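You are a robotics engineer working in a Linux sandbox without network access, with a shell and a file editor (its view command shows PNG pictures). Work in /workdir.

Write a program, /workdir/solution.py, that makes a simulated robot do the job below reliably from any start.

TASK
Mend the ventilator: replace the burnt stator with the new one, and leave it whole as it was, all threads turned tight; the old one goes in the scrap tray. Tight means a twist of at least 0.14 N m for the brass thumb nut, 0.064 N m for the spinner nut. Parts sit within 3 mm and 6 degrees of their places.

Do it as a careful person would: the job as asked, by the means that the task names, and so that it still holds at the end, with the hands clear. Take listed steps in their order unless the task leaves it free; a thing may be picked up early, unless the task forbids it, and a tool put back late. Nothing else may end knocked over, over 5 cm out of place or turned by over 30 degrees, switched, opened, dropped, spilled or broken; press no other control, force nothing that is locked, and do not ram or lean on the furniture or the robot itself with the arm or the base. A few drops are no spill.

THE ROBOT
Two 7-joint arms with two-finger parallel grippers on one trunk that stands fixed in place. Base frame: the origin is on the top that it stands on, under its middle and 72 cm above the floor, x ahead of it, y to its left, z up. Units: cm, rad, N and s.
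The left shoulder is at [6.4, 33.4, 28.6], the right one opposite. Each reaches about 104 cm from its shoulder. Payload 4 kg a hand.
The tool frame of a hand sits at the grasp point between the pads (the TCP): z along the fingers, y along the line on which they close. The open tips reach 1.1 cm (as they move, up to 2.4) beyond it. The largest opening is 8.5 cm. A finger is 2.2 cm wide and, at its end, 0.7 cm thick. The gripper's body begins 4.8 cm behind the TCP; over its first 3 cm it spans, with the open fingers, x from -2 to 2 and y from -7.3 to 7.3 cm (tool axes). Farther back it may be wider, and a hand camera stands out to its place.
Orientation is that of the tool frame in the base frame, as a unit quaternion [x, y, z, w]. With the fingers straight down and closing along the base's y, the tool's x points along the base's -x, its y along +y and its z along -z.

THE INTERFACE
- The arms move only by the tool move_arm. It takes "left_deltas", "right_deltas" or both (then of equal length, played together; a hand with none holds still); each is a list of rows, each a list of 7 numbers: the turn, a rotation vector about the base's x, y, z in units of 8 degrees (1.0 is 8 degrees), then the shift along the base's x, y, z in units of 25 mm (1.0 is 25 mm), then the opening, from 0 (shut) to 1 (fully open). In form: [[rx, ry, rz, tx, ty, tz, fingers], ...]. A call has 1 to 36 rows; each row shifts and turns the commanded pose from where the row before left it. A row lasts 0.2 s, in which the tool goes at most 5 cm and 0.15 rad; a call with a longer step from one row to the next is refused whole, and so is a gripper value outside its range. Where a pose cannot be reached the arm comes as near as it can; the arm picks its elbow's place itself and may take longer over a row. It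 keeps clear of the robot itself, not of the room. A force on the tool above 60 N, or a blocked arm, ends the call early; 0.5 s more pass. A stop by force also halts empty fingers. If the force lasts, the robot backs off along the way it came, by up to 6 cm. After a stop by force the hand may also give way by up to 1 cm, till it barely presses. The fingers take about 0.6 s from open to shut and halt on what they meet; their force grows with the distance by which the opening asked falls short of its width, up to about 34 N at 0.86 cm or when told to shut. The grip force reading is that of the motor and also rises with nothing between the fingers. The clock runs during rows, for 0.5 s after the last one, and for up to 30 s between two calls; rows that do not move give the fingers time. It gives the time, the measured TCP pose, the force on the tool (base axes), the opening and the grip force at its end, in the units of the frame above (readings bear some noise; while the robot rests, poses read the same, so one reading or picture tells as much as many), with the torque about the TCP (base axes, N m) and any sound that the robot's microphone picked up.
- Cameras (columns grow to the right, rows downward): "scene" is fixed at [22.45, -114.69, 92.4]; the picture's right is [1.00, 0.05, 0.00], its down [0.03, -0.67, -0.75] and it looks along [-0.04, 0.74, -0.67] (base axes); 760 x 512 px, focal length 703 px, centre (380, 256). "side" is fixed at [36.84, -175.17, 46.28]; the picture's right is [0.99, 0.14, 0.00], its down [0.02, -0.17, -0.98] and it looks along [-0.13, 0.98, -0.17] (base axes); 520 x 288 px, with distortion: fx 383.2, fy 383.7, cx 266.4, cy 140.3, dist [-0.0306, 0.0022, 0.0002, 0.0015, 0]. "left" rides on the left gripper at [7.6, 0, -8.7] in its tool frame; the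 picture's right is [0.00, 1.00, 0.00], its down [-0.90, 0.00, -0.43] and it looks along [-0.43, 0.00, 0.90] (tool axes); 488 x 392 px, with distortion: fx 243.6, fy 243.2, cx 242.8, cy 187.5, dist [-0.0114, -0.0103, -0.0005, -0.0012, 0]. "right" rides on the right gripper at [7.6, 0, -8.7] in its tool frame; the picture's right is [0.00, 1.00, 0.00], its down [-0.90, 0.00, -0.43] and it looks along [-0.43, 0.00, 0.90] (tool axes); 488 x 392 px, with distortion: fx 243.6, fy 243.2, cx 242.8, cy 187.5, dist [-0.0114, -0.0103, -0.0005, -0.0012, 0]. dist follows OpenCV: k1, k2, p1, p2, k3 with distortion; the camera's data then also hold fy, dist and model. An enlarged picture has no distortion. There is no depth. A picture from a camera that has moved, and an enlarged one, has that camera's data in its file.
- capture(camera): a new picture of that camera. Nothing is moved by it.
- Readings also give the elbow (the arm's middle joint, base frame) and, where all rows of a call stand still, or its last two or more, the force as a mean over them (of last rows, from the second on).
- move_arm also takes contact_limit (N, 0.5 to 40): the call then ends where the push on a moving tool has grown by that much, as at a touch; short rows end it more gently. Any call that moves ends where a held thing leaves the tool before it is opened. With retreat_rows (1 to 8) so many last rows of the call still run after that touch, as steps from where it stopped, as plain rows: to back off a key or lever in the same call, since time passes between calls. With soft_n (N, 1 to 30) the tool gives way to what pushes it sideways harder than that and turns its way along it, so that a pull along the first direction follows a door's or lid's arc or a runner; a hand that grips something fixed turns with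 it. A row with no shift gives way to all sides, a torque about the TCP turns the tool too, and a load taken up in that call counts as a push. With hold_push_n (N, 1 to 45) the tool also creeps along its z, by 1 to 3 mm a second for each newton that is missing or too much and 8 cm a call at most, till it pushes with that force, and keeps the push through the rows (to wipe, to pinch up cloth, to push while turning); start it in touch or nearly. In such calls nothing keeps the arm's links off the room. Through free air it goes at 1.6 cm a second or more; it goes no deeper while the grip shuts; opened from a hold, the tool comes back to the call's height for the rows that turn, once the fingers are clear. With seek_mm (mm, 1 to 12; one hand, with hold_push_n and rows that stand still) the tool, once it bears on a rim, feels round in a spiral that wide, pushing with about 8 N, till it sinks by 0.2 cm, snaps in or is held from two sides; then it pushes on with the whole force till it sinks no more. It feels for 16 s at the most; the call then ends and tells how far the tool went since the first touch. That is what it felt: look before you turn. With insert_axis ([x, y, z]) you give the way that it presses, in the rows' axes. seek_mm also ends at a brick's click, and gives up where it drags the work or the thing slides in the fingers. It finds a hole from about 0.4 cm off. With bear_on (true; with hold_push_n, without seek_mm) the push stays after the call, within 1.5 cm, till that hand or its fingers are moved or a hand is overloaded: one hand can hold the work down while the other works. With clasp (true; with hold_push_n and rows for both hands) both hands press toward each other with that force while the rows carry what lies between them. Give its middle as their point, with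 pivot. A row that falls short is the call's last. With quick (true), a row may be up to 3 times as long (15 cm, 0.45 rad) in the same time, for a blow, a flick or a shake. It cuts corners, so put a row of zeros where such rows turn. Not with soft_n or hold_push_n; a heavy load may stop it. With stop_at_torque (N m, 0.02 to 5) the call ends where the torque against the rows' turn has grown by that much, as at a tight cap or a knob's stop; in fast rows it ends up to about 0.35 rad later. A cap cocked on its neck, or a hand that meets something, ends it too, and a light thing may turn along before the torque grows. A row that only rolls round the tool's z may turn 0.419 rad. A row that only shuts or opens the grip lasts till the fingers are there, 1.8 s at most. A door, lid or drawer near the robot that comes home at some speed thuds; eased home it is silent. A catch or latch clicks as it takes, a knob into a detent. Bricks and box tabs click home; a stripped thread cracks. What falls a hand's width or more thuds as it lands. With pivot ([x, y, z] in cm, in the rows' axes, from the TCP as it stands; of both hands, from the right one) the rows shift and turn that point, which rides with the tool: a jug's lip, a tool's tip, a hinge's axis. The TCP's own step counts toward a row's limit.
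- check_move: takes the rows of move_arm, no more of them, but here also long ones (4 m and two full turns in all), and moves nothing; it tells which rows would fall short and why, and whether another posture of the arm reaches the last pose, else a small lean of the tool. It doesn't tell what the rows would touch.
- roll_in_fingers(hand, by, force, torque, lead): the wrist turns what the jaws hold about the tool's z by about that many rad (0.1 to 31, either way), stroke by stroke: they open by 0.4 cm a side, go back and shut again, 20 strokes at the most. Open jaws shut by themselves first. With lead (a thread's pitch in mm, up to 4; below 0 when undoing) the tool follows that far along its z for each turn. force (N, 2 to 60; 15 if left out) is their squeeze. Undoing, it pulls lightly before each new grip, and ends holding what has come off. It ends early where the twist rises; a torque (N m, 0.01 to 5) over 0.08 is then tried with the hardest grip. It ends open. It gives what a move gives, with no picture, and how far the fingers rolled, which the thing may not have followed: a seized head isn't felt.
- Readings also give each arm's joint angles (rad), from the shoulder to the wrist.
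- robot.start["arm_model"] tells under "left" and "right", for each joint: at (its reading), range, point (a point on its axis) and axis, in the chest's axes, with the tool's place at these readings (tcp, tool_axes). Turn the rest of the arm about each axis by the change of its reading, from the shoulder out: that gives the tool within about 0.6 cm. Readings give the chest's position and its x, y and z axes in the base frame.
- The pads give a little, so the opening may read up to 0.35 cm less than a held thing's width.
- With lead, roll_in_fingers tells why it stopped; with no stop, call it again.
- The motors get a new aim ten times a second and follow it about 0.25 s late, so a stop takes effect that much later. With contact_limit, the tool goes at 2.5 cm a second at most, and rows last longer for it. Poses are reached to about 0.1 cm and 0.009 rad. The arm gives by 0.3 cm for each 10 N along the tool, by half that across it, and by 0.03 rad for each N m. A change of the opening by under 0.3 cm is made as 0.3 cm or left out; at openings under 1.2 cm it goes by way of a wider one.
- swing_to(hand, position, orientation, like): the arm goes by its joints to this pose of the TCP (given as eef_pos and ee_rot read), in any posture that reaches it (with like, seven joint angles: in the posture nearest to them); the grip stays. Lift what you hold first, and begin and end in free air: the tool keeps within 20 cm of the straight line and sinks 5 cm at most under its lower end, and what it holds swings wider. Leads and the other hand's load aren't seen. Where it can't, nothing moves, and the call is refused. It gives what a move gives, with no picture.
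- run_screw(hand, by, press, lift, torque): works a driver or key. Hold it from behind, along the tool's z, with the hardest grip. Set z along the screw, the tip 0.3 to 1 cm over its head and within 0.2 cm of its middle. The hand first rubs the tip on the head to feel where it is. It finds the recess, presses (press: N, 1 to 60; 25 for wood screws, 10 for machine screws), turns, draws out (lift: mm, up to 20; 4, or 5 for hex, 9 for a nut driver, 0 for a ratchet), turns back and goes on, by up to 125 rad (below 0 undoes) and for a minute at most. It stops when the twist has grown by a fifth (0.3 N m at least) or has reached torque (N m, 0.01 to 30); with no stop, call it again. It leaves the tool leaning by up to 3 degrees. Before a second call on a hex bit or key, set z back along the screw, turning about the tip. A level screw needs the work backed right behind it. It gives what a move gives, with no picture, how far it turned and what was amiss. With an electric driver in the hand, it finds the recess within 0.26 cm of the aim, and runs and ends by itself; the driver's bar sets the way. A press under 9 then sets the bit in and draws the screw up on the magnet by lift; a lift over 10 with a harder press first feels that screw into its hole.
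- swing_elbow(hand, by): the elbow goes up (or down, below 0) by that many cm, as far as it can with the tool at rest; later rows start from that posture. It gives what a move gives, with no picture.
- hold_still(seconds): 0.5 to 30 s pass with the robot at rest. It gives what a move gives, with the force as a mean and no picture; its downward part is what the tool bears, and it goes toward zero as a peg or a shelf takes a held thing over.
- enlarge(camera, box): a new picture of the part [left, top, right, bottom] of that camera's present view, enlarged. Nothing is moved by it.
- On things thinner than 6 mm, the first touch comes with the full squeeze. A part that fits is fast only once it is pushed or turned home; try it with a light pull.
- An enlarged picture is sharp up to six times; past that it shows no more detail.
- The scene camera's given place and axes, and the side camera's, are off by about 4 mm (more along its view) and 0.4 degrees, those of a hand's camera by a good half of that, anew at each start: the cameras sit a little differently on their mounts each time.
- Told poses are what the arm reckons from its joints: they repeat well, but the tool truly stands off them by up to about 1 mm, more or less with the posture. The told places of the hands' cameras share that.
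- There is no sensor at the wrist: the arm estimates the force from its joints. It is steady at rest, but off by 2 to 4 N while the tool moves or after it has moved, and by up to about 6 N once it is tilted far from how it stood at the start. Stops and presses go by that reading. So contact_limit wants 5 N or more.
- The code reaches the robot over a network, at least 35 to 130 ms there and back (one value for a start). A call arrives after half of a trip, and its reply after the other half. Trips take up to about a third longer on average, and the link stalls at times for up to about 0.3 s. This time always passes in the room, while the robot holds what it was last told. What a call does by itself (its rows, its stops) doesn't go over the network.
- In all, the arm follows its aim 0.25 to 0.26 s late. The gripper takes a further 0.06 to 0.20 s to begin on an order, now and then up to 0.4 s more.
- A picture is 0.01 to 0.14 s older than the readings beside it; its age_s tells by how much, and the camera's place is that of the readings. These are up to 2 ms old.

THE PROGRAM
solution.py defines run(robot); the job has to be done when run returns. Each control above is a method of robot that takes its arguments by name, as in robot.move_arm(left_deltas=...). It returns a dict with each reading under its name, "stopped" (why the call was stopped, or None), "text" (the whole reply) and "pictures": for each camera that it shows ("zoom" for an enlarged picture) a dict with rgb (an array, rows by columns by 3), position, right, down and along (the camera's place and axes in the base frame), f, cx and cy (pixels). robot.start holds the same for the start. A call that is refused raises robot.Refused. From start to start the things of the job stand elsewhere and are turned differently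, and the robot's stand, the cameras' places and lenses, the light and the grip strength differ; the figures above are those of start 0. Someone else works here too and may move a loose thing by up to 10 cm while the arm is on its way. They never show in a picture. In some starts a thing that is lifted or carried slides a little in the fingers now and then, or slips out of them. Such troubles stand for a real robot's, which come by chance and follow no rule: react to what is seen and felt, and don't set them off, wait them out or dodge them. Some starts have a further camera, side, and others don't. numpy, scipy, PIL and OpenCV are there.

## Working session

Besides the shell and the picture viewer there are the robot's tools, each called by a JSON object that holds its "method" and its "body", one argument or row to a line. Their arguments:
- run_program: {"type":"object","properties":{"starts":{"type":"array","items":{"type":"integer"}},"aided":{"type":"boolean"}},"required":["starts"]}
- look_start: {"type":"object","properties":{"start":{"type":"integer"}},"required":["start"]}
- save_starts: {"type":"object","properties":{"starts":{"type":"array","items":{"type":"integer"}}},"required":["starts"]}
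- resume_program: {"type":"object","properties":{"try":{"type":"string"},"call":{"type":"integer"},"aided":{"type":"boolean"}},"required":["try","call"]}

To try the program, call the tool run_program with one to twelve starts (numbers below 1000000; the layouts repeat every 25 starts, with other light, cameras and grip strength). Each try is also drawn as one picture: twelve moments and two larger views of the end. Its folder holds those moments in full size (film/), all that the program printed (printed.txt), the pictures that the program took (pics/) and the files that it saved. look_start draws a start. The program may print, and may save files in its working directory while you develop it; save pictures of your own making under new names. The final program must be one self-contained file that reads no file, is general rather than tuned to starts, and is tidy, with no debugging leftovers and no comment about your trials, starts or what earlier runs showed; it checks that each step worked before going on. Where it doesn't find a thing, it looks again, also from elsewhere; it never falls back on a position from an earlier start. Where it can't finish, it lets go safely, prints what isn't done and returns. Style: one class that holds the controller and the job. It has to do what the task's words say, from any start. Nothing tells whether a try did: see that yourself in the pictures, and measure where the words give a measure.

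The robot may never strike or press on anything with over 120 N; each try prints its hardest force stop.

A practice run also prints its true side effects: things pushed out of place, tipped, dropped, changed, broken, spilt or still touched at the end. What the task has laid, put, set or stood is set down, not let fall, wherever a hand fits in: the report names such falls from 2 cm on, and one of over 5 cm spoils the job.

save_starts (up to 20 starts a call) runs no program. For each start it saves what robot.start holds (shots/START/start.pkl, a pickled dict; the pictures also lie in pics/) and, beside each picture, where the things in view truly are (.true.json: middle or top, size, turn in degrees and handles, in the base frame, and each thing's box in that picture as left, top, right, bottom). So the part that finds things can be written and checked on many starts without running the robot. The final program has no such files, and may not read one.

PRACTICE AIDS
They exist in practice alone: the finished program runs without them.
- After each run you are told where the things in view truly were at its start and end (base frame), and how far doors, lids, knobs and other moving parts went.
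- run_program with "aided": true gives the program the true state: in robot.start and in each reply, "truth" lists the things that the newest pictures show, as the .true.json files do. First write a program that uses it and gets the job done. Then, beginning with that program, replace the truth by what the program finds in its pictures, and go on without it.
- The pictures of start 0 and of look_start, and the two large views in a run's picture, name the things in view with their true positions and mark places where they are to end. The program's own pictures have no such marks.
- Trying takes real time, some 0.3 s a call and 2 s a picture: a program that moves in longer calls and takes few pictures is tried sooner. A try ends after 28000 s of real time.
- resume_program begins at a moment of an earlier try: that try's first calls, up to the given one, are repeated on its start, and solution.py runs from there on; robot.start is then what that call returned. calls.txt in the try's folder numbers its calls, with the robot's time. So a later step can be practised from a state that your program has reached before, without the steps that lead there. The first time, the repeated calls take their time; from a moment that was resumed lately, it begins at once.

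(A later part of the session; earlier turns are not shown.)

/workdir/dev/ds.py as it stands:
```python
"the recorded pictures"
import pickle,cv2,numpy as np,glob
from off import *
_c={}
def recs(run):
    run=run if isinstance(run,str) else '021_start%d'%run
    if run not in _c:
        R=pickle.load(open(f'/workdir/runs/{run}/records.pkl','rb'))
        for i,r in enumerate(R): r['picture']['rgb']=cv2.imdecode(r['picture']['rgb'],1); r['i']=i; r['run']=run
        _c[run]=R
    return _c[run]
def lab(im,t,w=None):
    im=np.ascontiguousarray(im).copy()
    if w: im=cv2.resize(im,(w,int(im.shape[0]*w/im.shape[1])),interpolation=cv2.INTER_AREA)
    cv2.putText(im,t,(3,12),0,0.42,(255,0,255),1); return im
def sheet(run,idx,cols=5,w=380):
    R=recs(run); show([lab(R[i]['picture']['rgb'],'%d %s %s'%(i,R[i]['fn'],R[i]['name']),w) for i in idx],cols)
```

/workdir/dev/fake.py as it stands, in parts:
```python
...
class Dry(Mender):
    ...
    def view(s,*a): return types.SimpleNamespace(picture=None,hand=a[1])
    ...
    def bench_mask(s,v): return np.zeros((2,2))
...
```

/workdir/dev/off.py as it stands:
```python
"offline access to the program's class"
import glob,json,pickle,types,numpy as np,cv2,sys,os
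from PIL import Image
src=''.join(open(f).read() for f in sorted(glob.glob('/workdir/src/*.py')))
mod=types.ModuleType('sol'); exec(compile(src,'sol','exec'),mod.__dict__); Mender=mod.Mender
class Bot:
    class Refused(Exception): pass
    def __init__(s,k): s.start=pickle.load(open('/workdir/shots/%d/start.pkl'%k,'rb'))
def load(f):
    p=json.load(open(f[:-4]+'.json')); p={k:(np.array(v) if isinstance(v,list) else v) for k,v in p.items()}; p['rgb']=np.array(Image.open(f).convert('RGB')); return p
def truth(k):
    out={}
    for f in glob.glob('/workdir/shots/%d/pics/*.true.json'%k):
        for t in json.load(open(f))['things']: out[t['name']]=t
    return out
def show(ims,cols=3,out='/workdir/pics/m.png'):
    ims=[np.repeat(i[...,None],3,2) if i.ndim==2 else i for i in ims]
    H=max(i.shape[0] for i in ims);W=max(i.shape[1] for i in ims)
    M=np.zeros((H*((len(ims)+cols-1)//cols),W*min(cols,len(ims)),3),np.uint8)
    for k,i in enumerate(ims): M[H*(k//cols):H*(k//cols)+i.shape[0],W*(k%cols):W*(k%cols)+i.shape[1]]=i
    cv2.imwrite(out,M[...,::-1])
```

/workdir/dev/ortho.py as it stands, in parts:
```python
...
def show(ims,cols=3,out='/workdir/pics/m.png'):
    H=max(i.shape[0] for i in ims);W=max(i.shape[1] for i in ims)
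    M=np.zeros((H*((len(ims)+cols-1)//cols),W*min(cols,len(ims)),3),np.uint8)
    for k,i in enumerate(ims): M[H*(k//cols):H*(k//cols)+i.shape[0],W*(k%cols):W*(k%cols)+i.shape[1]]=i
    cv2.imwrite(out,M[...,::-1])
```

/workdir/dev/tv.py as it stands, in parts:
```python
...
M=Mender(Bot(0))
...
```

```bash
cd /workdir/dev && for k in 56 57 59 61 66 69 71; do echo "== $k"; grep -h '^# \(FORCED\|LOST\|stand_up\|FAILED\|DONE\|   examined\|   BLOCKED\|   pinch\|   close_in\|   caught\)' ../runs/027_start$k/log.txt | cut -c1-210 | head -70; done
```

```text
== 56
# FORCED spinner at [28.6, 11.1, 12.8] speed 8
# LOST spinner []
#    examined spinner True ([26.47, 13.39, 1.12], 177, None) lost TRUE ['spinner n [26.3, 13.5, 1.2] y-175 t179'] rec 36
# stand_up spinner right yaw 156.0 lean -60 -> 45 left 72 width 3.2 rating -9.6 to [22.5, -35.5, 0.0] 276.0
# LOST spinner ['spinner n [26.5, 5.2, 1.2] y172 t0']
#    examined spinner True ([26.45, 5.24, 1.15], 0, 0.39) stands TRUE ['spinner n [26.5, 5.2, 1.2] y172 t0'] rec 48
# FORCED impeller at [19.2, 24.9, 14.0] speed 0
# LOST impeller ['fan impel [19.3, 25.6, 12.1] y114 t0']
#    examined impeller True ([19.17, 24.95, 12.1], 0, 0.62) built TRUE ['fan impel [19.3, 25.6, 12.1] y114 t0'] rec 62
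# FORCED shell at [19.2, 25.1, 14.1] speed 0
# LOST shell ['front mot [19.3, 25.0, 7.0] y90 t0']
#    examined shell True ([19.3, 24.96, 7.0], 0, 0.65) built TRUE ['front mot [19.3, 25.0, 7.0] y90 t0'] rec 91
# FORCED shell at [6.9, 13.9, 14.2] speed 6
# LOST shell []
#    BLOCKED right [10.0, 22.4, 18.8] 180
#    examined shell True ([1.74, 22.44, 1.8], 162, None) lost TRUE ['front mot [2.1, 22.2, 1.8] y27 t179'] rec 116
# stand_up shell right yaw 318.0 lean 45 -> -50 left 103 width 7.36 rating -12.4 to [18.0, 6.5, 0.0] 138.0
# LOST shell ['front mot [14.4, 7.4, 1.8] y-68 t180']
#    examined shell True ([14.33, 7.42, 3.14], 165, None) lost TRUE ['front mot [14.4, 7.4, 1.8] y-68 t180'] rec 128
# stand_up shell left yaw 198.0 lean -60 -> 45 left 90 width 7.36 rating -11.2 to [18.0, 8.0, 0.0] 318.0
# LOST shell ['front mot [10.5, 13.3, 1.9] y-13 t174']
#    examined shell True ([10.46, 13.31, 1.8], 0, 0.42) stands TRUE ['front mot [10.5, 13.3, 1.9] y-13 t174'] rec 140
# LOST shell ['front mot [10.5, 13.3, 1.9] y-13 t174']
#    examined shell True ([10.46, 13.32, 1.8], 0, 0.42) stands TRUE ['front mot [10.5, 13.3, 1.9] y-13 t174'] rec 158
# LOST shell ['front mot [10.5, 13.3, 1.9] y-13 t174']
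#    examined shell True ([10.46, 13.32, 1.8], 0, 0.42) stands TRUE ['front mot [10.5, 13.3, 1.9] y-13 t174'] rec 176
# LOST shell ['front mot [10.5, 13.3, 1.9] y-13 t174']
#    examined shell True ([10.47, 13.33, 1.8], 0, 0.42) stands TRUE ['front mot [10.5, 13.3, 1.9] y-13 t174'] rec 194
# LOST shell ['front mot [10.5, 13.3, 1.9] y-13 t174']
#    examined shell True ([10.45, 13.32, 1.8], 0, 0.41) stands TRUE ['front mot [10.5, 13.3, 1.9] y-13 t174'] rec 212
# LOST shell ['front mot [10.5, 13.3, 1.9] y-13 t174']
#    examined shell True ([10.45, 13.32, 1.8], 0, 0.42) stands TRUE ['front mot [10.5, 13.3, 1.9] y-13 t174'] rec 230
# LOST shell ['front mot [10.5, 13.3, 1.9] y-13 t174']
#    examined shell True ([10.45, 13.32, 1.8], 0, 0.42) stands TRUE ['front mot [10.5, 13.3, 1.9] y-13 t174'] rec 248
# LOST shell ['front mot [10.5, 13.3, 1.9] y-13 t174']
#    examined shell True ([10.45, 13.31, 1.8], 0, 0.42) stands TRUE ['front mot [10.5, 13.3, 1.9] y-13 t174'] rec 266
# LOST shell ['front mot [10.5, 13.3, 1.9] y-13 t174']
#    examined shell True ([10.57, 13.05, 2.09], 161, None) lost TRUE ['front mot [10.5, 13.3, 1.9] y-13 t174'] rec 284
# stand_up shell right yaw 102.0 lean -15 -> 45 left 101 width 7.36 rating -10.7 to [16.5, 5.0, 0.0] 132.0
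# FAILED RuntimeError('the step regain (shell) fails again and again')
== 57
# FORCED collar at [12.8, -10.6, 16.2] speed 10
# LOST collar ['dust coll [14.3, -10.0, 9.5] y93 t0']
#    examined collar True ([14.32, -10.03, 9.5], 0, 0.61) built TRUE ['dust coll [14.3, -10.0, 9.5] y93 t0'] rec 43
#    pinch failed
# LOST shell ['front mot [14.3, 2.7, 1.8] y90 t0']
#    examined shell True ([14.29, 2.72, 1.8], 0, 0.69) stands TRUE ['front mot [14.3, 2.7, 1.8] y90 t0'] rec 81
# FORCED shell at [17.4, 6.0, 14.6] speed 9
# LOST shell ['front mot [7.7, 3.9, 1.8] y52 t0']
#    examined shell True ([7.68, 3.9, 1.8], 0, 0.59) stands TRUE ['front mot [7.7, 3.9, 1.8] y52 t0'] rec 95
#    pinch failed
# LOST shell ['front mot [7.5, 3.5, 1.8] y51 t0']
#    examined shell True ([7.51, 3.49, 1.8], 0, 0.58) lost TRUE ['front mot [7.5, 3.5, 1.8] y51 t0'] rec 108
# stand_up shell right yaw 48.0 lean 30 -> 30 left 0 width 7.36 rating -3.4 to [13.5, 5.0, 0.0] 48.0
# LOST shell ['front mot [16.7, -46.1, 1.8] y-40 t0']
#    examined shell True ([16.78, -46.05, 1.8], 0, 0.69) stands TRUE ['front mot [16.7, -46.1, 1.8] y-40 t0'] rec 120
# FORCED second nut at [4.1, -9.7, 5.3] speed 8
# LOST second nut ['brass thu [13.5, -20.4, 0.9] y169 t0', 'brass thu [3.6, -9.7, 0.9] y-154 t0']
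#    examined second nut True ([3.63, -9.76, 0.9], 0, 0.59) stands TRUE ['brass thu [13.5, -20.4, 0.9] y169 t0', 'brass thu [3.6, -9.7, 0.9] y-154 t0'] rec 141
# DONE
== 59
# FORCED spinner at [10.5, -15.7, 15.0] speed 8
# LOST spinner ['spinner n [285.5, -23.7, -70.4] y9 t90']
#    examined spinner False False lost TRUE ['spinner n [322.5, -14.5, -70.6] y31 t132'] rec 35
#    examined spinner False False lost TRUE ['spinner n [322.5, -14.5, -70.6] y31 t132'] rec 43
#    examined spinner False False lost TRUE ['spinner n [322.5, -14.5, -70.6] y31 t132'] rec 51
# LOST impeller ['fan impel [112.0, -26.8, -70.3] y-73 t0']
# FAILED RuntimeError('the impeller is nowhere to be seen')
== 61
# FORCED impeller at [19.2, -14.9, 12.8] speed 2
# LOST impeller ['fan impel [19.3, -14.3, 12.1] y119 t0']
#    examined impeller True ([19.2, -14.92, 12.1], 0, 0.63) built TRUE ['fan impel [19.3, -14.3, 12.1] y119 t0'] rec 39
# FORCED second nut at [18.4, -7.8, 8.6] speed 10
# LOST second nut ['brass thu [7.5, -10.3, 0.9] y176 t0', 'brass thu [18.5, -8.5, 3.3] y-122 t0']
#    examined second nut True ([18.47, -8.45, 3.2], 0, 0.64) lost TRUE ['brass thu [7.5, -10.3, 0.9] y176 t0', 'brass thu [18.5, -8.5, 3.3] y-122 t0'] rec 65
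# stand_up second nut left yaw 96.0 lean -0 -> -0 left 0 width 2.2 rating -2.8 to [19.5, -4.0, 0.0] 96.0
# LOST second nut ['brass thu [7.5, -10.3, 0.9] y176 t0', 'brass thu [18.5, -8.5, 3.3] y-125 t0']
#    examined second nut True ([18.5, -8.45, 3.2], 0, 0.61) lost TRUE ['brass thu [7.5, -10.3, 0.9] y176 t0', 'brass thu [18.5, -8.5, 3.3] y-125 t0'] rec 77
# stand_up second nut left yaw 96.0 lean -0 -> -0 left 0 width 2.2 rating -2.8 to [19.5, -4.0, 0.0] 96.0
# LOST second nut ['brass thu [7.5, -10.3, 0.9] y176 t0', 'brass thu [19.6, -4.2, 0.9] y-126 t0']
#    examined second nut True ([19.6, -4.19, 0.9], 0, 0.65) stands TRUE ['brass thu [7.5, -10.3, 0.9] y176 t0', 'brass thu [19.6, -4.2, 0.9] y-126 t0'] rec 89
# FORCED burnt stator at [18.9, -15.0, 8.8] speed 2
# LOST burnt stator ['burnt sta [19.2, -15.0, 4.3] y90 t0']
#    examined burnt stator True ([19.24, -15.01, 4.3], 0, 0.55) built TRUE ['burnt sta [19.2, -15.0, 4.3] y90 t0'] rec 107
# FORCED shell at [9.8, -18.9, 12.5] speed 9
# LOST shell ['front mot [6.1, -18.6, 1.8] y65 t0']
#    examined shell True ([6.1, -18.52, 0.4], 180, None) lost TRUE ['front mot [6.1, -18.6, 1.8] y65 t0'] rec 131
# stand_up shell left yaw 132.0 lean 15 -> -50 left 115 width 7.36 rating -12.3 to [24.0, -37.0, 0.0] 252.0
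# LOST shell ['front mot [22.2, -40.2, 1.8] y155 t0']
#    examined shell True ([22.14, -40.2, 1.8], 0, 0.73) stands TRUE ['front mot [22.2, -40.2, 1.8] y155 t0'] rec 143
# FORCED second nut at [16.2, -12.1, 15.2] speed 0
# LOST second nut ['brass thu [7.5, -10.3, 0.9] y176 t0', 'brass thu [16.3, -12.1, 8.9] y-77 t0']
#    examined second nut True ([16.27, -12.11, 8.9], 0, 0.51) built TRUE ['brass thu [7.5, -10.3, 0.9] y176 t0', 'brass thu [16.3, -12.1, 8.9] y-77 t0'] rec 165
# FORCED impeller at [27.7, 51.2, 5.7] speed 8
# LOST impeller ['fan impel [27.7, 51.2, 1.7] y124 t0']
#    examined impeller True ([27.64, 50.53, 1.7], 0, 0.68) stands TRUE ['fan impel [27.7, 51.2, 1.7] y124 t0'] rec 190
# FORCED spinner at [19.2, -15.1, 15.2] speed 0
# LOST spinner ['spinner n [19.2, -15.1, 15.2] y-15 t0']
#    examined spinner True ([19.19, -15.08, 15.19], 0, 0.44) built TRUE ['spinner n [19.2, -15.1, 15.2] y-15 t0'] rec 211
# DONE
== 66
# FORCED impeller at [10.2, -10.1, 21.3] speed 9
# LOST impeller []
#    examined impeller True ([-4.37, -22.34, 1.7], 0, 0.59) stands TRUE ['fan impel [-4.4, -22.9, 1.8] y-124 t179'] rec 39
# FORCED collar at [4.9, -11.4, 14.5] speed 10
# LOST collar []
#    examined collar False False lost TRUE ['dust coll [14.2, -10.0, 9.5] y91 t0'] rec 52
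#    examined collar True ([-3.83, -5.04, 0.7], 0, 0.58) lost TRUE ['dust coll [14.2, -10.0, 9.5] y91 t0'] rec 60
# FAILED RuntimeError('no hand can get at the collar')
== 69
# FORCED collar at [19.2, 25.0, 13.1] speed 2
# LOST collar ['dust coll [19.2, 25.0, 9.5] y93 t0']
#    examined collar True ([19.23, 25.12, 9.5], 0, 0.62) built TRUE ['dust coll [19.2, 25.0, 9.5] y93 t0'] rec 43
# FORCED shell at [19.2, 25.0, 8.6] speed 2
# LOST shell ['front mot [19.2, 25.0, 7.0] y91 t0']
#    examined shell True ([19.18, 25.11, 7.0], 0, 0.65) built TRUE ['front mot [19.2, 25.0, 7.0] y91 t0'] rec 67
#    BLOCKED right [-6.0, 27.5, 9.4] 106
# FORCED burnt stator at [19.4, 25.0, 16.7] speed 8
# LOST burnt stator ['burnt sta [19.2, 24.9, 4.3] y90 t0']
#    examined burnt stator True ([19.27, 25.0, 4.3], 0, 0.54) built TRUE ['burnt sta [19.2, 24.9, 4.3] y90 t0'] rec 85
# FORCED shell at [28.9, -9.0, 12.0] speed 10
# LOST shell ['front mot [28.9, -10.0, 1.8] y90 t0']
#    examined shell True ([29.03, -9.94, 1.8], 0, 0.72) stands TRUE ['front mot [28.9, -10.0, 1.8] y90 t0'] rec 112
# FORCED second nut at [20.9, 36.9, 5.5] speed 9
# LOST second nut ['brass thu [10.4, 15.5, 0.9] y-152 t0', 'brass thu [21.0, 37.3, 0.9] y86 t0']
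#    examined second nut True ([21.07, 37.34, 0.9], 0, 0.55) stands TRUE ['brass thu [10.4, 15.5, 0.9] y-152 t0', 'brass thu [21.0, 37.3, 0.9] y86 t0'] rec 130
# FORCED collar at [19.2, 25.1, 15.2] speed 0
# LOST collar ['dust coll [19.1, 25.0, 9.5] y97 t0']
#    examined collar True ([19.16, 25.1, 9.5], 0, 0.62) built TRUE ['dust coll [19.1, 25.0, 9.5] y97 t0'] rec 155
# DONE
== 71
# FORCED collar at [19.1, -14.9, 13.5] speed 2
# LOST collar ['dust coll [19.3, -14.9, 9.5] y82 t0']
#    examined collar True ([19.2, -14.87, 9.5], 0, 0.55) built TRUE ['dust coll [19.3, -14.9, 9.5] y82 t0'] rec 43
# FORCED first nut at [20.4, -17.7, 15.0] speed 9
# LOST first nut ['brass thu [18.3, -17.1, 8.3] y-125 t180', 'brass thu [16.2, -12.1, 8.3] y91 t0']
#    examined first nut True ([18.24, -17.02, 8.26], 180, None) lost TRUE ['brass thu [18.3, -17.1, 8.3] y-125 t180', 'brass thu [16.2, -12.1, 8.3] y91 t0'] rec 60
# stand_up first nut right yaw 54.0 lean 45 -> -50 left 85 width 2.2 rating -11.7 to [18.0, -38.5, 0.0] 84.0
# LOST first nut ['brass thu [17.1, -38.5, 1.1] y-5 t90', 'brass thu [16.2, -12.1, 8.3] y91 t0']
#    examined first nut True ([17.11, -38.44, 0.95], 90, None) lost TRUE ['brass thu [17.1, -38.5, 1.1] y-5 t90', 'brass thu [16.2, -12.1, 8.3] y91 t0'] rec 72
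# stand_up first nut left yaw 264.0 lean -45 -> 45 left 0 width 2.2 rating -4.7 to [24.0, -43.0, 0.0] 114.0
#    close_in failed
# LOST first nut ['brass thu [17.1, -38.5, 1.1] y-5 t90', 'brass thu [16.2, -12.1, 8.3] y91 t0']
#    examined first nut True ([17.1, -38.43, 1.01], 91, None) lost TRUE ['brass thu [17.1, -38.5, 1.1] y-5 t90', 'brass thu [16.2, -12.1, 8.3] y91 t0'] rec 84
# stand_up first nut left yaw 84.0 lean 45 -> -46 left 0 width 2.2 rating -5.7 to [18.0, -38.5, 0.0] 204.0
#    close_in failed
# LOST first nut ['brass thu [17.1, -38.5, 1.1] y-5 t90', 'brass thu [16.2, -12.1, 8.3] y91 t0']
#    examined first nut True ([17.06, -38.44, 0.99], 90, None) lost TRUE ['brass thu [17.1, -38.5, 1.1] y-5 t90', 'brass thu [16.2, -12.1, 8.3] y91 t0'] rec 96
# stand_up first nut left yaw 84.0 lean 30 -> -50 left 10 width 2.2 rating -6.3 to [12.0, -41.5, 0.0] 204.0
#    BLOCKED left [17.4, -35.2, 13.2] 84
# LOST first nut ['brass thu [17.1, -38.5, 1.1] y-5 t90', 'brass thu [16.2, -12.1, 8.3] y91 t0']
#    examined first nut True ([17.12, -38.42, 0.93], 90, None) lost TRUE ['brass thu [17.1, -38.5, 1.1] y-5 t90', 'brass thu [16.2, -12.1, 8.3] y91 t0'] rec 108
# stand_up first nut left yaw 264.0 lean -30 -> 45 left 15 width 2.2 rating -6.2 to [24.0, -43.0, 0.0] 114.0
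#    BLOCKED left [17.4, -35.3, 13.2] 264
# LOST first nut ['brass thu [17.1, -38.5, 1.1] y-5 t90', 'brass thu [16.2, -12.1, 8.3] y91 t0']
#    examined first nut True ([17.09, -38.44, 0.98], 90, None) lost TRUE ['brass thu [17.1, -38.5, 1.1] y-5 t90', 'brass thu [16.2, -12.1, 8.3] y91 t0'] rec 120
# stand_up first nut left yaw 252.0 lean -45 -> 45 left 0 width 2.2 rating -7.6 to [24.0, -43.0, 0.0] 402.0
# LOST first nut ['brass thu [24.4, -42.9, 0.9] y177 t0', 'brass thu [16.2, -12.1, 8.3] y91 t0']
#    examined first nut True ([24.45, -42.94, 0.9], 0, 0.71) stands TRUE ['brass thu [24.4, -42.9, 0.9] y177 t0', 'brass thu [16.2, -12.1, 8.3] y91 t0'] rec 132
# FORCED second nut at [13.6, -11.4, 11.7] speed 10
# LOST second nut ['brass thu [24.4, -42.9, 0.9] y177 t0', 'brass thu [9.1, -11.3, 0.9] y-64 t180']
#    examined second nut True ([9.07, -11.22, 0.85], 179, None) lost TRUE ['brass thu [24.4, -42.9, 0.9] y177 t0', 'brass thu [9.1, -11.3, 0.9] y-64 t180'] rec 146
# stand_up second nut left yaw 222.0 lean 30 -> -50 left 99 width 2.2 rating -12.7 to [16.5, -38.5, 0.0] 252.0
# LOST second nut ['brass thu [24.4, -42.9, 0.9] y177 t0', 'brass thu [16.4, -37.4, 1.0] y0 t57']
#    examined second nut True ([16.45, -37.41, 0.97], 57, None) lost TRUE ['brass thu [24.4, -42.9, 0.9] y177 t0', 'brass thu [16.4, -37.4, 1.0] y0 t57'] rec 158
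# stand_up second nut right yaw 66.0 lean -60 -> -3 left 0 width 2.2 rating -5.0 to [7.5, 11.0, 0.0] 66.0
# LOST second nut ['brass thu [24.4, -42.9, 0.9] y177 t0', 'brass thu [7.5, 11.1, 0.9] y21 t0']
#    examined second nut True ([7.36, 11.1, 0.9], 0, 0.67) stands TRUE ['brass thu [24.4, -42.9, 0.9] y177 t0', 'brass thu [7.5, 11.1, 0.9] y21 t0'] rec 170
# FORCED shell at [19.1, -14.8, 15.2] speed 0
# LOST shell ['front mot [19.2, -15.0, 7.0] y90 t0']
#    examined shell True ([19.13, -14.99, 7.0], 0, 0.65) built TRUE ['front mot [19.2, -15.0, 7.0] y90 t0'] rec 183
# LOST new stator ['new stato [27.8, -29.9, 2.2] y-161 t0']
#    examined new stator True ([27.86, -29.8, 2.15], 0, 0.65) stands TRUE ['new stato [27.8, -29.9, 2.2] y-161 t0'] rec 206
# FORCED new stator at [24.6, -19.9, 13.4] speed 10
# LOST new stator []
#    examined new stator False False lost TRUE ['new stato [109.7, -2.3, -69.4] y-177 t173'] rec 248
#    examined new stator False False lost TRUE ['new stato [109.7, -2.3, -69.4] y-177 t173'] rec 260
#    examined new stator False False lost TRUE ['new stato [109.7, -2.3, -69.4] y-177 t173'] rec 272
#    examined new stator False False lost TRUE ['new stato [109.7, -2.3, -69.4] y-177 t173'] rec 292
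#    examined new stator False False lost TRUE ['new stato [109.7, -2.3, -69.4] y-177 t173'] rec 304
#    examined new stator False False lost TRUE ['new stato [109.7, -2.3, -69.4] y-177 t173'] rec 316
#    examined new stator False False lost TRUE ['new stato [109.7, -2.3, -69.4] y-177 t173'] rec 328
#    examined new stator False False lost TRUE ['new stato [109.7, -2.3, -69.4] y-177 t173'] rec 340
# FAILED RuntimeError('the new stator is nowhere to be seen')
```

```bash
cd /workdir/dev && cat tv.py | head -30; cat > t26.py <<'E'
from tv import *
run='027_start64'; R=recs(run); idx=[r['i'] for r in R if r['fn']=='snap']
ims=[]
for i in idx:
    r=R[i]; v=M.view(r['picture'],r['hand'],np.zeros(6)); m=M.bench_mask(v)
    im=r['picture']['rgb'].copy(); e=cv2.Canny((m*255).astype(np.uint8),50,100)>0; im[e]=(255,0,255)
    ims.append(lab(im,'%d %s %.2f'%(i,r['hand'],m.mean()),320))
show(ims,5)
E
python3 t26.py
```

```text
from ds import *
import time
from scipy.spatial.transform import Rotation
M=Mender(Bot(0))
NAMES={'spinner':'spinner nut','impeller':'fan impeller','collar':'dust collar','nut':'brass thumb nut','shell':'front motor shell','tray':'scrap tray','rotor':'cage rotor','rear':'rear motor shell'}
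def tp(r,name,near=None):
    k=M.kind(name); out=[]
    for t in r['truth']:
        if t['name']!=NAMES.get(k,name): continue
        yaw=t['yaw']-90; c=np.array(t.get('centre',t.get('top')),float); c[2]=t['foot_top_z'][0] if 'foot_top_z' in t else 0
        if k=='impeller': c=c-M.spin(yaw)@[0.42,0.5,0]
        out.append((c,M.spin(yaw)))
    if near is not None: out.sort(key=lambda o:np.linalg.norm(o[0]-near))
    return out[0] if out else None
def vw(r): return M.view(r['picture'],r['hand'],r['mount'])
def over(v,shape,pose,t='',w=None,im=None):
    im=np.ascontiguousarray(v.rgb).copy() if im is None else im
    P=M.contours(shape,pose,v.eye)[0]@pose[1].T+pose[0]
    for x,y in M.project(v,P): cv2.circle(im,(int(x*16),int(y*16)),14,(0,255,0),-1,cv2.LINE_AA,4)
    return lab(im,t,w)
```

View /workdir/pics/m.png

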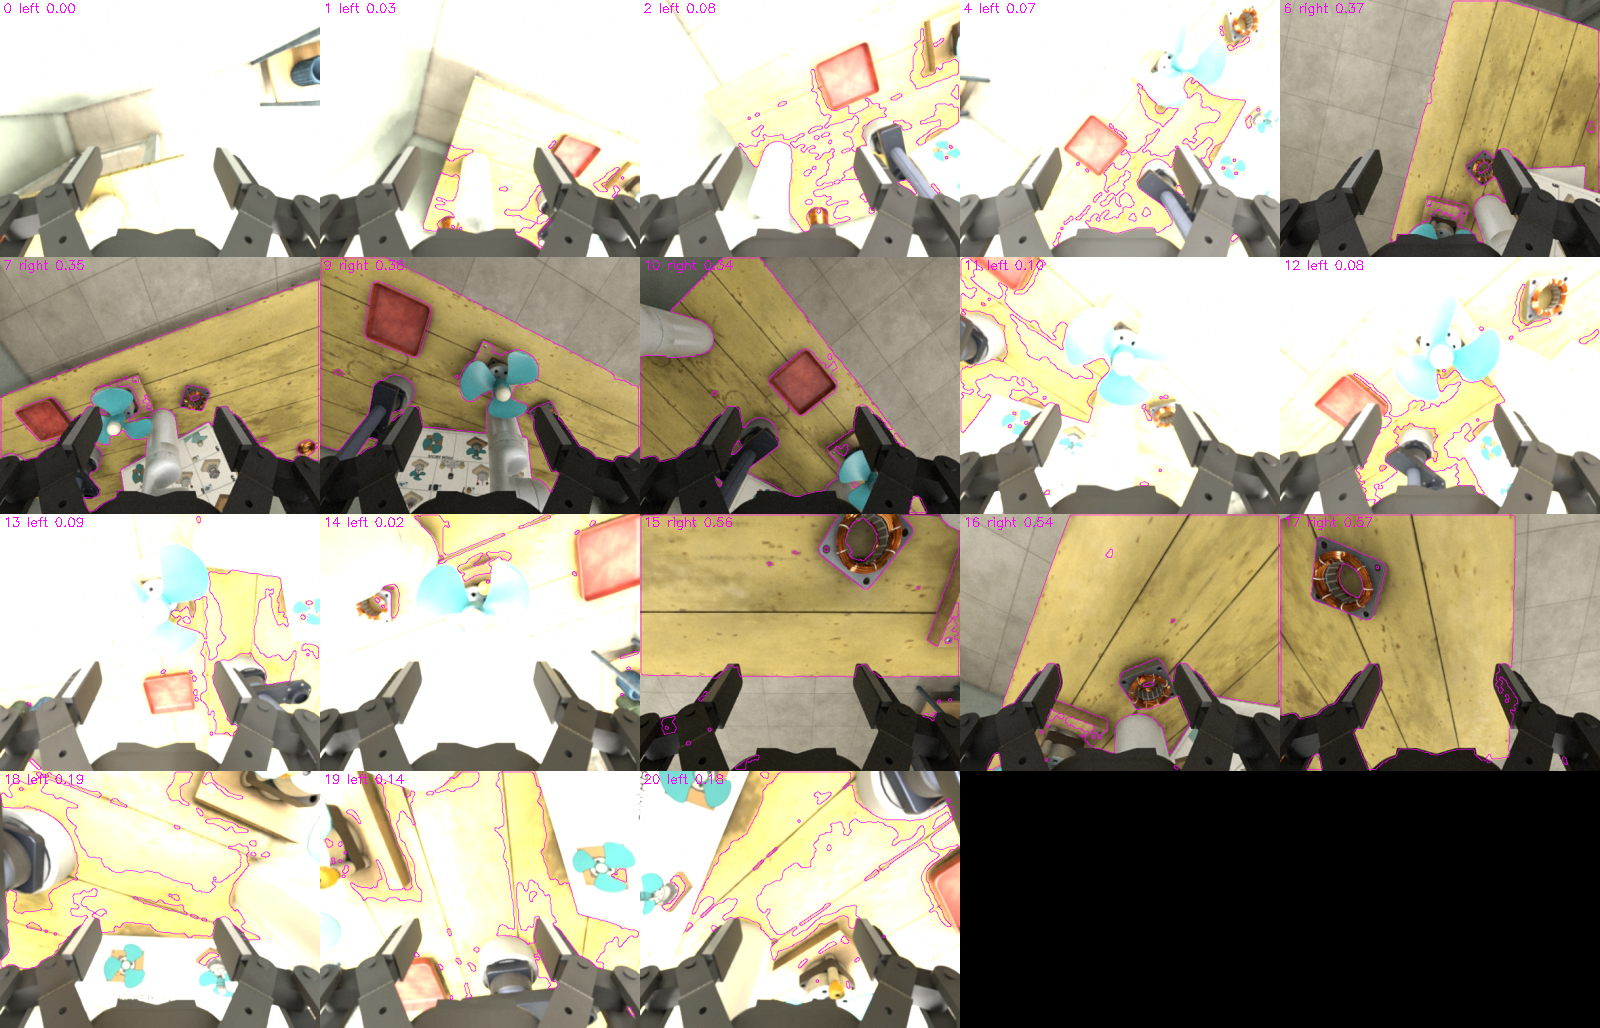

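```bash
cd /workdir/dev && python3 - <<'E'
from ds import *
ims=[]
for run in ('027_start64','027_start66','027_start71','025_start62'):
    for c in ('left','right','scene'):
        im=np.array(Image.open(f'/workdir/runs/{run}/pics/000_{c}.png').convert('RGB')); ims.append(lab(im,'%s %s mean %.0f'%(run,c,im.mean()),400))
show(ims,6)
print(open('/workdir/runs/027_start64/pics/000_left.json').read()); print(open('/workdir/runs/027_start64/pics/019_left.json').read())
E
head -3 ../runs/027_start64/log.txt | cut -c1-300
```

```text
{"position": [46.41, -6.33, 37.35], "right": [0.0003, 1.0, 0.0015], "down": [0.9026, -0.0008, 0.4303], "along": [0.4303, 0.0012, -0.9026], "f": 243.6, "cx": 242.8, "cy": 187.5, "fy": 243.2, "dist": [-0.0114, -0.0103, -0.0005, -0.0012, 0], "model": "radial", "age_s": 0.025}
{"position": [29.01, 59.05, 46.56], "right": [0.9644, -0.2645, 0.0026], "down": [-0.2635, -0.9601, 0.0933], "along": [-0.0222, -0.0907, -0.9957], "f": 243.6, "cx": 242.8, "cy": 187.5, "fy": 243.2, "dist": [-0.0114, -0.0103, -0.0005, -0.0012, 0], "model": "radial", "age_s": 0.041}
1 1.6 swing_elbow {'hand': 'right', 'by': 25.0} p[49.89, -33.53, 28.83] yaw180 F[-0.4, -0.1, 0.4] T[0.22, -0.15, -0.13] gap8.52 q[-0.39, 0.38, -0.55, 1.5, 0.2, 1.31, 2.97] ['right hand out of reach, approached as far as the arm can: row 1']
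2 2.5 swing_elbow {'hand': 'right', 'by': 25.0} p[49.89, -33.53, 28.83] yaw180 F[-0.4, -0.1, 0.4] T[0.21, -0.14, -0.13] gap8.52 q[-0.39, 0.38, -0.55, 1.5, 0.2, 1.31, 2.96] ['right hand out of reach, approached as far as the arm can: row 1']
3 2.5 check_move {'right_deltas': 13} 
```

View /workdir/pics/m.png

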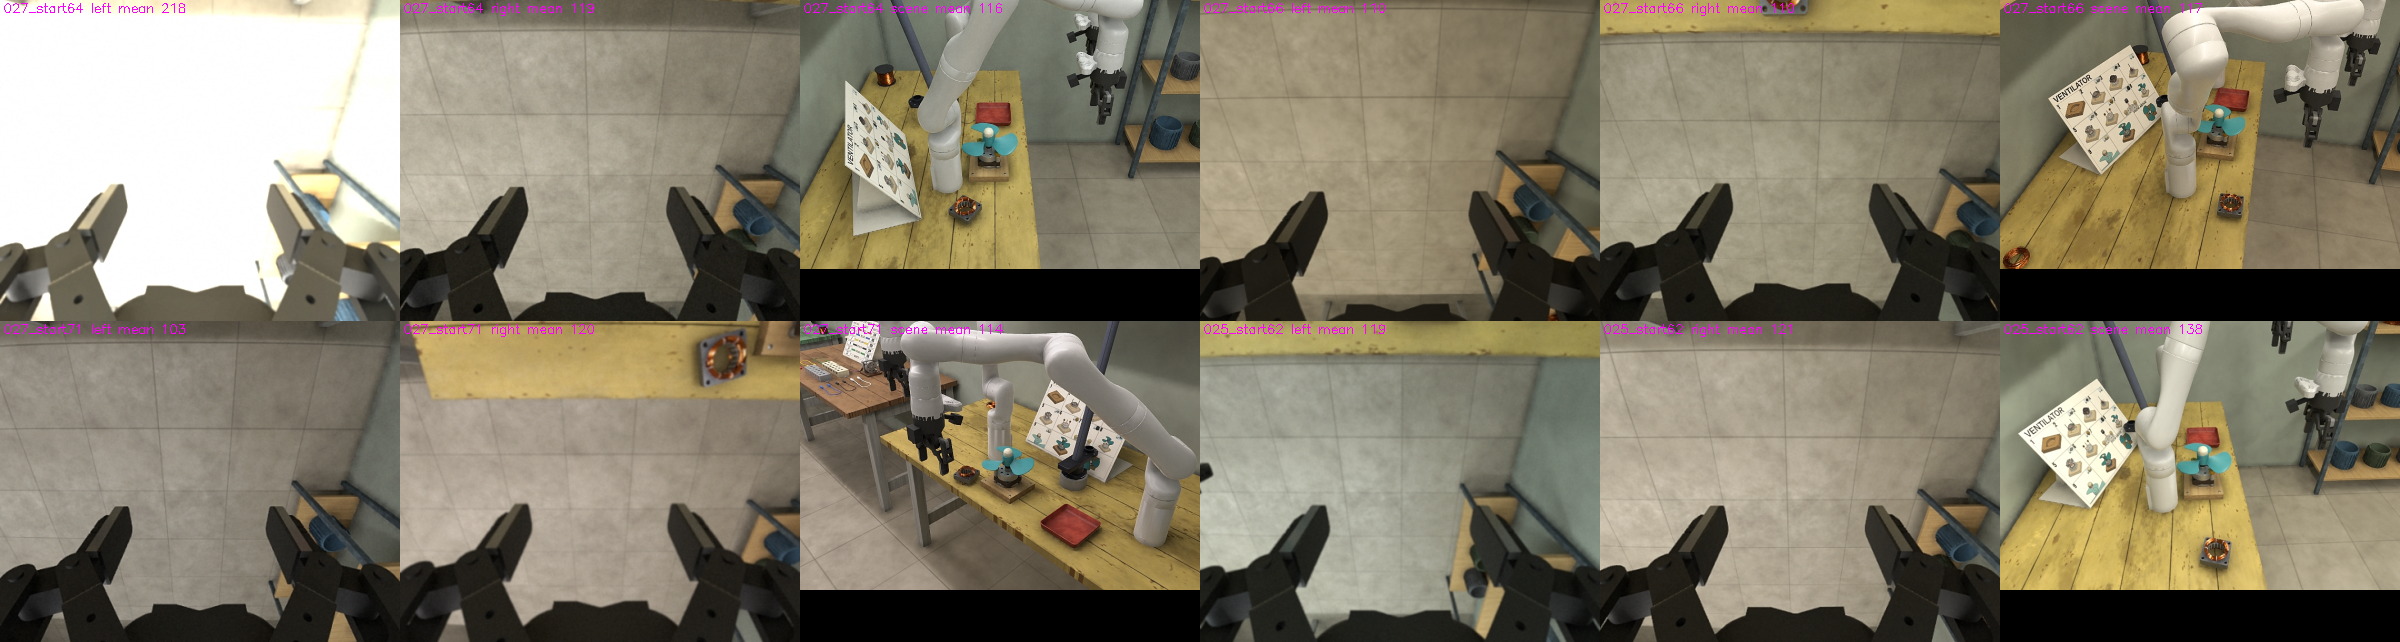

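{"method": "save_starts", "body": {
  "starts": [64,2001,2002,2003,2004,2005,2006,2007,2008,2009,2010,2011,2012,2013,2014,2015,2016,2017,2018,2019]
}}

```text
shots/64: start.pkl, pics/000_scene.true.json, pics/000_right.true.json, pics/000_left.true.json, pics/000_side.true.json
shots/2001: start.pkl, pics/000_scene.true.json, pics/000_right.true.json, pics/000_left.true.json, pics/000_side.true.json
shots/2002: start.pkl, pics/000_scene.true.json, pics/000_right.true.json, pics/000_left.true.json, pics/000_side.true.json
shots/2003: start.pkl, pics/000_scene.true.json, pics/000_right.true.json, pics/000_left.true.json, pics/000_side.true.json
shots/2004: start.pkl, pics/000_scene.true.json, pics/000_right.true.json, pics/000_left.true.json, pics/000_side.true.json
shots/2005: start.pkl, pics/000_scene.true.json, pics/000_right.true.json, pics/000_left.true.json, pics/000_side.true.json
shots/2006: start.pkl, pics/000_scene.true.json, pics/000_right.true.json, pics/000_left.true.json, pics/000_side.true.json
shots/2007: start.pkl, pics/000_scene.true.json, pics/000_right.true.json, pics/000_left.true.json, pics/000_side.true.json
shots/2008: start.pkl, pics/000_scene.true.json, pics/000_right.true.json, pics/000_left.true.json, pics/000_side.true.json
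shots/2009: start.pkl, pics/000_scene.true.json, pics/000_right.true.json, pics/000_left.true.json, pics/000_side.true.json
shots/2010: start.pkl, pics/000_scene.true.json, pics/000_right.true.json, pics/000_left.true.json, pics/000_side.true.json
shots/2011: start.pkl, pics/000_scene.true.json, pics/000_right.true.json, pics/000_left.true.json, pics/000_side.true.json
shots/2012: start.pkl, pics/000_scene.true.json, pics/000_right.true.json, pics/000_left.true.json, pics/000_side.true.json
shots/2013: start.pkl, pics/000_scene.true.json, pics/000_right.true.json, pics/000_left.true.json, pics/000_side.true.json
shots/2014: start.pkl, pics/000_scene.true.json, pics/000_right.true.json, pics/000_left.true.json, pics/000_side.true.json
shots/2015: start.pkl, pics/000_scene.true.json, pics/000_right.true.json, pics/000_left.true.json, pics/000_side.true.json
shots/2016: start.pkl, pics/000_scene.true.json, pics/000_right.true.json, pics/000_left.true.json, pics/000_side.true.json
shots/2017: start.pkl, pics/000_scene.true.json, pics/000_right.true.json, pics/000_left.true.json, pics/000_side.true.json
shots/2018: start.pkl, pics/000_scene.true.json, pics/000_right.true.json, pics/000_left.true.json, pics/000_side.true.json
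shots/2019: start.pkl, pics/000_scene.true.json, pics/000_right.true.json, pics/000_left.true.json, pics/000_side.true.json
```

```bash
cd /workdir && python3 - <<'E'
import glob,numpy as np
from PIL import Image
out=[]
for f in sorted(glob.glob('runs/*/pics/000_left.png')+glob.glob('runs/*/pics/000_right.png')+glob.glob('shots/*/pics/*left.png')+glob.glob('shots/*/pics/*right.png')):
    out.append((np.array(Image.open(f).convert('RGB')).mean(),f))
out.sort(); print(len(out)); print([(round(a),f) for a,f in out[:5]]); print([(round(a),f) for a,f in out[-8:]])
E
```

```text
162
[(88, 'shots/5/pics/000_left.png'), (92, 'shots/2017/pics/000_left.png'), (97, 'shots/2010/pics/000_left.png'), (97, 'shots/2019/pics/000_left.png'), (98, 'runs/023_start27/pics/000_right.png')]
[(147, 'runs/023_start29/pics/000_left.png'), (148, 'runs/027_start57/pics/000_right.png'), (151, 'shots/2008/pics/000_left.png'), (162, 'shots/22/pics/000_left.png'), (162, 'shots/2018/pics/000_left.png'), (163, 'runs/022_start34/pics/000_left.png'), (218, 'runs/027_start64/pics/000_left.png'), (218, 'shots/64/pics/000_left.png')]
```

{"method": "save_starts", "body": {
  "starts": [2020,2021,2022,2023,2024,2025,2026,2027,2028,2029,2030,2031,2032,2033,2034,2035,2036,2037,2038,2039]
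}}

```text
shots/2020: start.pkl, pics/000_scene.true.json, pics/000_right.true.json, pics/000_left.true.json, pics/000_side.true.json
shots/2021: start.pkl, pics/000_scene.true.json, pics/000_right.true.json, pics/000_left.true.json, pics/000_side.true.json
shots/2022: start.pkl, pics/000_scene.true.json, pics/000_right.true.json, pics/000_left.true.json, pics/000_side.true.json
shots/2023: start.pkl, pics/000_scene.true.json, pics/000_right.true.json, pics/000_left.true.json, pics/000_side.true.json
shots/2024: start.pkl, pics/000_scene.true.json, pics/000_right.true.json, pics/000_left.true.json, pics/000_side.true.json
shots/2025: start.pkl, pics/000_scene.true.json, pics/000_right.true.json, pics/000_left.true.json, pics/000_side.true.json
shots/2026: start.pkl, pics/000_scene.true.json, pics/000_right.true.json, pics/000_left.true.json, pics/000_side.true.json
shots/2027: start.pkl, pics/000_scene.true.json, pics/000_right.true.json, pics/000_left.true.json, pics/000_side.true.json
shots/2028: start.pkl, pics/000_scene.true.json, pics/000_right.true.json, pics/000_left.true.json, pics/000_side.true.json
shots/2029: start.pkl, pics/000_scene.true.json, pics/000_right.true.json, pics/000_left.true.json, pics/000_side.true.json
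shots/2030: start.pkl, pics/000_scene.true.json, pics/000_right.true.json, pics/000_left.true.json, pics/000_side.true.json
shots/2031: start.pkl, pics/000_scene.true.json, pics/000_right.true.json, pics/000_left.true.json, pics/000_side.true.json
shots/2032: start.pkl, pics/000_scene.true.json, pics/000_right.true.json, pics/000_left.true.json, pics/000_side.true.json
shots/2033: start.pkl, pics/000_scene.true.json, pics/000_right.true.json, pics/000_left.true.json, pics/000_side.true.json
shots/2034: start.pkl, pics/000_scene.true.json, pics/000_right.true.json, pics/000_left.true.json, pics/000_side.true.json
shots/2035: start.pkl, pics/000_scene.true.json, pics/000_right.true.json, pics/000_left.true.json, pics/000_side.true.json
shots/2036: start.pkl, pics/000_scene.true.json, pics/000_right.true.json, pics/000_left.true.json, pics/000_side.true.json
shots/2037: start.pkl, pics/000_scene.true.json, pics/000_right.true.json, pics/000_left.true.json, pics/000_side.true.json
shots/2038: start.pkl, pics/000_scene.true.json, pics/000_right.true.json, pics/000_left.true.json, pics/000_side.true.json
shots/2039: start.pkl, pics/000_scene.true.json, pics/000_right.true.json, pics/000_left.true.json, pics/000_side.true.json
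```

{"method": "save_starts", "body": {
  "starts": [2040,2041,2042,2043,2044,2045,2046,2047,2048,2049,2050,2051,2052,2053,2054,2055,2056,2057,2058,2059]
}}

```text
shots/2040: start.pkl, pics/000_scene.true.json, pics/000_right.true.json, pics/000_left.true.json, pics/000_side.true.json
shots/2041: start.pkl, pics/000_scene.true.json, pics/000_right.true.json, pics/000_left.true.json, pics/000_side.true.json
shots/2042: start.pkl, pics/000_scene.true.json, pics/000_right.true.json, pics/000_left.true.json, pics/000_side.true.json
shots/2043: start.pkl, pics/000_scene.true.json, pics/000_right.true.json, pics/000_left.true.json, pics/000_side.true.json
shots/2044: start.pkl, pics/000_scene.true.json, pics/000_right.true.json, pics/000_left.true.json, pics/000_side.true.json
shots/2045: start.pkl, pics/000_scene.true.json, pics/000_right.true.json, pics/000_left.true.json, pics/000_side.true.json
shots/2046: start.pkl, pics/000_scene.true.json, pics/000_right.true.json, pics/000_left.true.json, pics/000_side.true.json
shots/2047: start.pkl, pics/000_scene.true.json, pics/000_right.true.json, pics/000_left.true.json, pics/000_side.true.json
shots/2048: start.pkl, pics/000_scene.true.json, pics/000_right.true.json, pics/000_left.true.json, pics/000_side.true.json
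shots/2049: start.pkl, pics/000_scene.true.json, pics/000_right.true.json, pics/000_left.true.json, pics/000_side.true.json
shots/2050: start.pkl, pics/000_scene.true.json, pics/000_right.true.json, pics/000_left.true.json, pics/000_side.true.json
shots/2051: start.pkl, pics/000_scene.true.json, pics/000_right.true.json, pics/000_left.true.json, pics/000_side.true.json
shots/2052: start.pkl, pics/000_scene.true.json, pics/000_right.true.json, pics/000_left.true.json, pics/000_side.true.json
shots/2053: start.pkl, pics/000_scene.true.json, pics/000_right.true.json, pics/000_left.true.json, pics/000_side.true.json
shots/2054: start.pkl, pics/000_scene.true.json, pics/000_right.true.json, pics/000_left.true.json, pics/000_side.true.json
shots/2055: start.pkl, pics/000_scene.true.json, pics/000_right.true.json, pics/000_left.true.json, pics/000_side.true.json
shots/2056: start.pkl, pics/000_scene.true.json, pics/000_right.true.json, pics/000_left.true.json, pics/000_side.true.json
shots/2057: start.pkl, pics/000_scene.true.json, pics/000_right.true.json, pics/000_left.true.json, pics/000_side.true.json
shots/2058: start.pkl, pics/000_scene.true.json, pics/000_right.true.json, pics/000_left.true.json, pics/000_side.true.json
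shots/2059: start.pkl, pics/000_scene.true.json, pics/000_right.true.json, pics/000_left.true.json, pics/000_side.true.json
```

{"method": "save_starts", "body": {
  "starts": [2060,2061,2062,2063,2064,2065,2066,2067,2068,2069,2070,2071,2072,2073,2074,2075,2076,2077,2078,2079]
}}

```text
shots/2060: start.pkl, pics/000_scene.true.json, pics/000_right.true.json, pics/000_left.true.json, pics/000_side.true.json
shots/2061: start.pkl, pics/000_scene.true.json, pics/000_right.true.json, pics/000_left.true.json, pics/000_side.true.json
shots/2062: start.pkl, pics/000_scene.true.json, pics/000_right.true.json, pics/000_left.true.json, pics/000_side.true.json
shots/2063: start.pkl, pics/000_scene.true.json, pics/000_right.true.json, pics/000_left.true.json, pics/000_side.true.json
shots/2064: start.pkl, pics/000_scene.true.json, pics/000_right.true.json, pics/000_left.true.json, pics/000_side.true.json
shots/2065: start.pkl, pics/000_scene.true.json, pics/000_right.true.json, pics/000_left.true.json, pics/000_side.true.json
shots/2066: start.pkl, pics/000_scene.true.json, pics/000_right.true.json, pics/000_left.true.json, pics/000_side.true.json
shots/2067: start.pkl, pics/000_scene.true.json, pics/000_right.true.json, pics/000_left.true.json, pics/000_side.true.json
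shots/2068: start.pkl, pics/000_scene.true.json, pics/000_right.true.json, pics/000_left.true.json, pics/000_side.true.json
shots/2069: start.pkl, pics/000_scene.true.json, pics/000_right.true.json, pics/000_left.true.json, pics/000_side.true.json
shots/2070: start.pkl, pics/000_scene.true.json, pics/000_right.true.json, pics/000_left.true.json, pics/000_side.true.json
shots/2071: start.pkl, pics/000_scene.true.json, pics/000_right.true.json, pics/000_left.true.json, pics/000_side.true.json
shots/2072: start.pkl, pics/000_scene.true.json, pics/000_right.true.json, pics/000_left.true.json, pics/000_side.true.json
shots/2073: start.pkl, pics/000_scene.true.json, pics/000_right.true.json, pics/000_left.true.json, pics/000_side.true.json
shots/2074: start.pkl, pics/000_scene.true.json, pics/000_right.true.json, pics/000_left.true.json, pics/000_side.true.json
shots/2075: start.pkl, pics/000_scene.true.json, pics/000_right.true.json, pics/000_left.true.json, pics/000_side.true.json
shots/2076: start.pkl, pics/000_scene.true.json, pics/000_right.true.json, pics/000_left.true.json, pics/000_side.true.json
shots/2077: start.pkl, pics/000_scene.true.json, pics/000_right.true.json, pics/000_left.true.json, pics/000_side.true.json
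shots/2078: start.pkl, pics/000_scene.true.json, pics/000_right.true.json, pics/000_left.true.json, pics/000_side.true.json
shots/2079: start.pkl, pics/000_scene.true.json, pics/000_right.true.json, pics/000_left.true.json, pics/000_side.true.json
```

{"method": "save_starts", "body": {
  "starts": [2080,2081,2082,2083,2084,2085,2086,2087,2088,2089,2090,2091,2092,2093,2094,2095,2096,2097,2098,2099]
}}

```text
shots/2080: start.pkl, pics/000_scene.true.json, pics/000_right.true.json, pics/000_left.true.json, pics/000_side.true.json
shots/2081: start.pkl, pics/000_scene.true.json, pics/000_right.true.json, pics/000_left.true.json, pics/000_side.true.json
shots/2082: start.pkl, pics/000_scene.true.json, pics/000_right.true.json, pics/000_left.true.json, pics/000_side.true.json
shots/2083: start.pkl, pics/000_scene.true.json, pics/000_right.true.json, pics/000_left.true.json, pics/000_side.true.json
shots/2084: start.pkl, pics/000_scene.true.json, pics/000_right.true.json, pics/000_left.true.json, pics/000_side.true.json
shots/2085: start.pkl, pics/000_scene.true.json, pics/000_right.true.json, pics/000_left.true.json, pics/000_side.true.json
shots/2086: start.pkl, pics/000_scene.true.json, pics/000_right.true.json, pics/000_left.true.json, pics/000_side.true.json
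shots/2087: start.pkl, pics/000_scene.true.json, pics/000_right.true.json, pics/000_left.true.json, pics/000_side.true.json
shots/2088: start.pkl, pics/000_scene.true.json, pics/000_right.true.json, pics/000_left.true.json, pics/000_side.true.json
shots/2089: start.pkl, pics/000_scene.true.json, pics/000_right.true.json, pics/000_left.true.json, pics/000_side.true.json
shots/2090: start.pkl, pics/000_scene.true.json, pics/000_right.true.json, pics/000_left.true.json, pics/000_side.true.json
shots/2091: start.pkl, pics/000_scene.true.json, pics/000_right.true.json, pics/000_left.true.json, pics/000_side.true.json
shots/2092: start.pkl, pics/000_scene.true.json, pics/000_right.true.json, pics/000_left.true.json, pics/000_side.true.json
shots/2093: start.pkl, pics/000_scene.true.json, pics/000_right.true.json, pics/000_left.true.json, pics/000_side.true.json
shots/2094: start.pkl, pics/000_scene.true.json, pics/000_right.true.json, pics/000_left.true.json, pics/000_side.true.json
shots/2095: start.pkl, pics/000_scene.true.json, pics/000_right.true.json, pics/000_left.true.json, pics/000_side.true.json
shots/2096: start.pkl, pics/000_scene.true.json, pics/000_right.true.json, pics/000_left.true.json, pics/000_side.true.json
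shots/2097: start.pkl, pics/000_scene.true.json, pics/000_right.true.json, pics/000_left.true.json, pics/000_side.true.json
shots/2098: start.pkl, pics/000_scene.true.json, pics/000_right.true.json, pics/000_left.true.json, pics/000_side.true.json
shots/2099: start.pkl, pics/000_scene.true.json, pics/000_right.true.json, pics/000_left.true.json, pics/000_side.true.json
```

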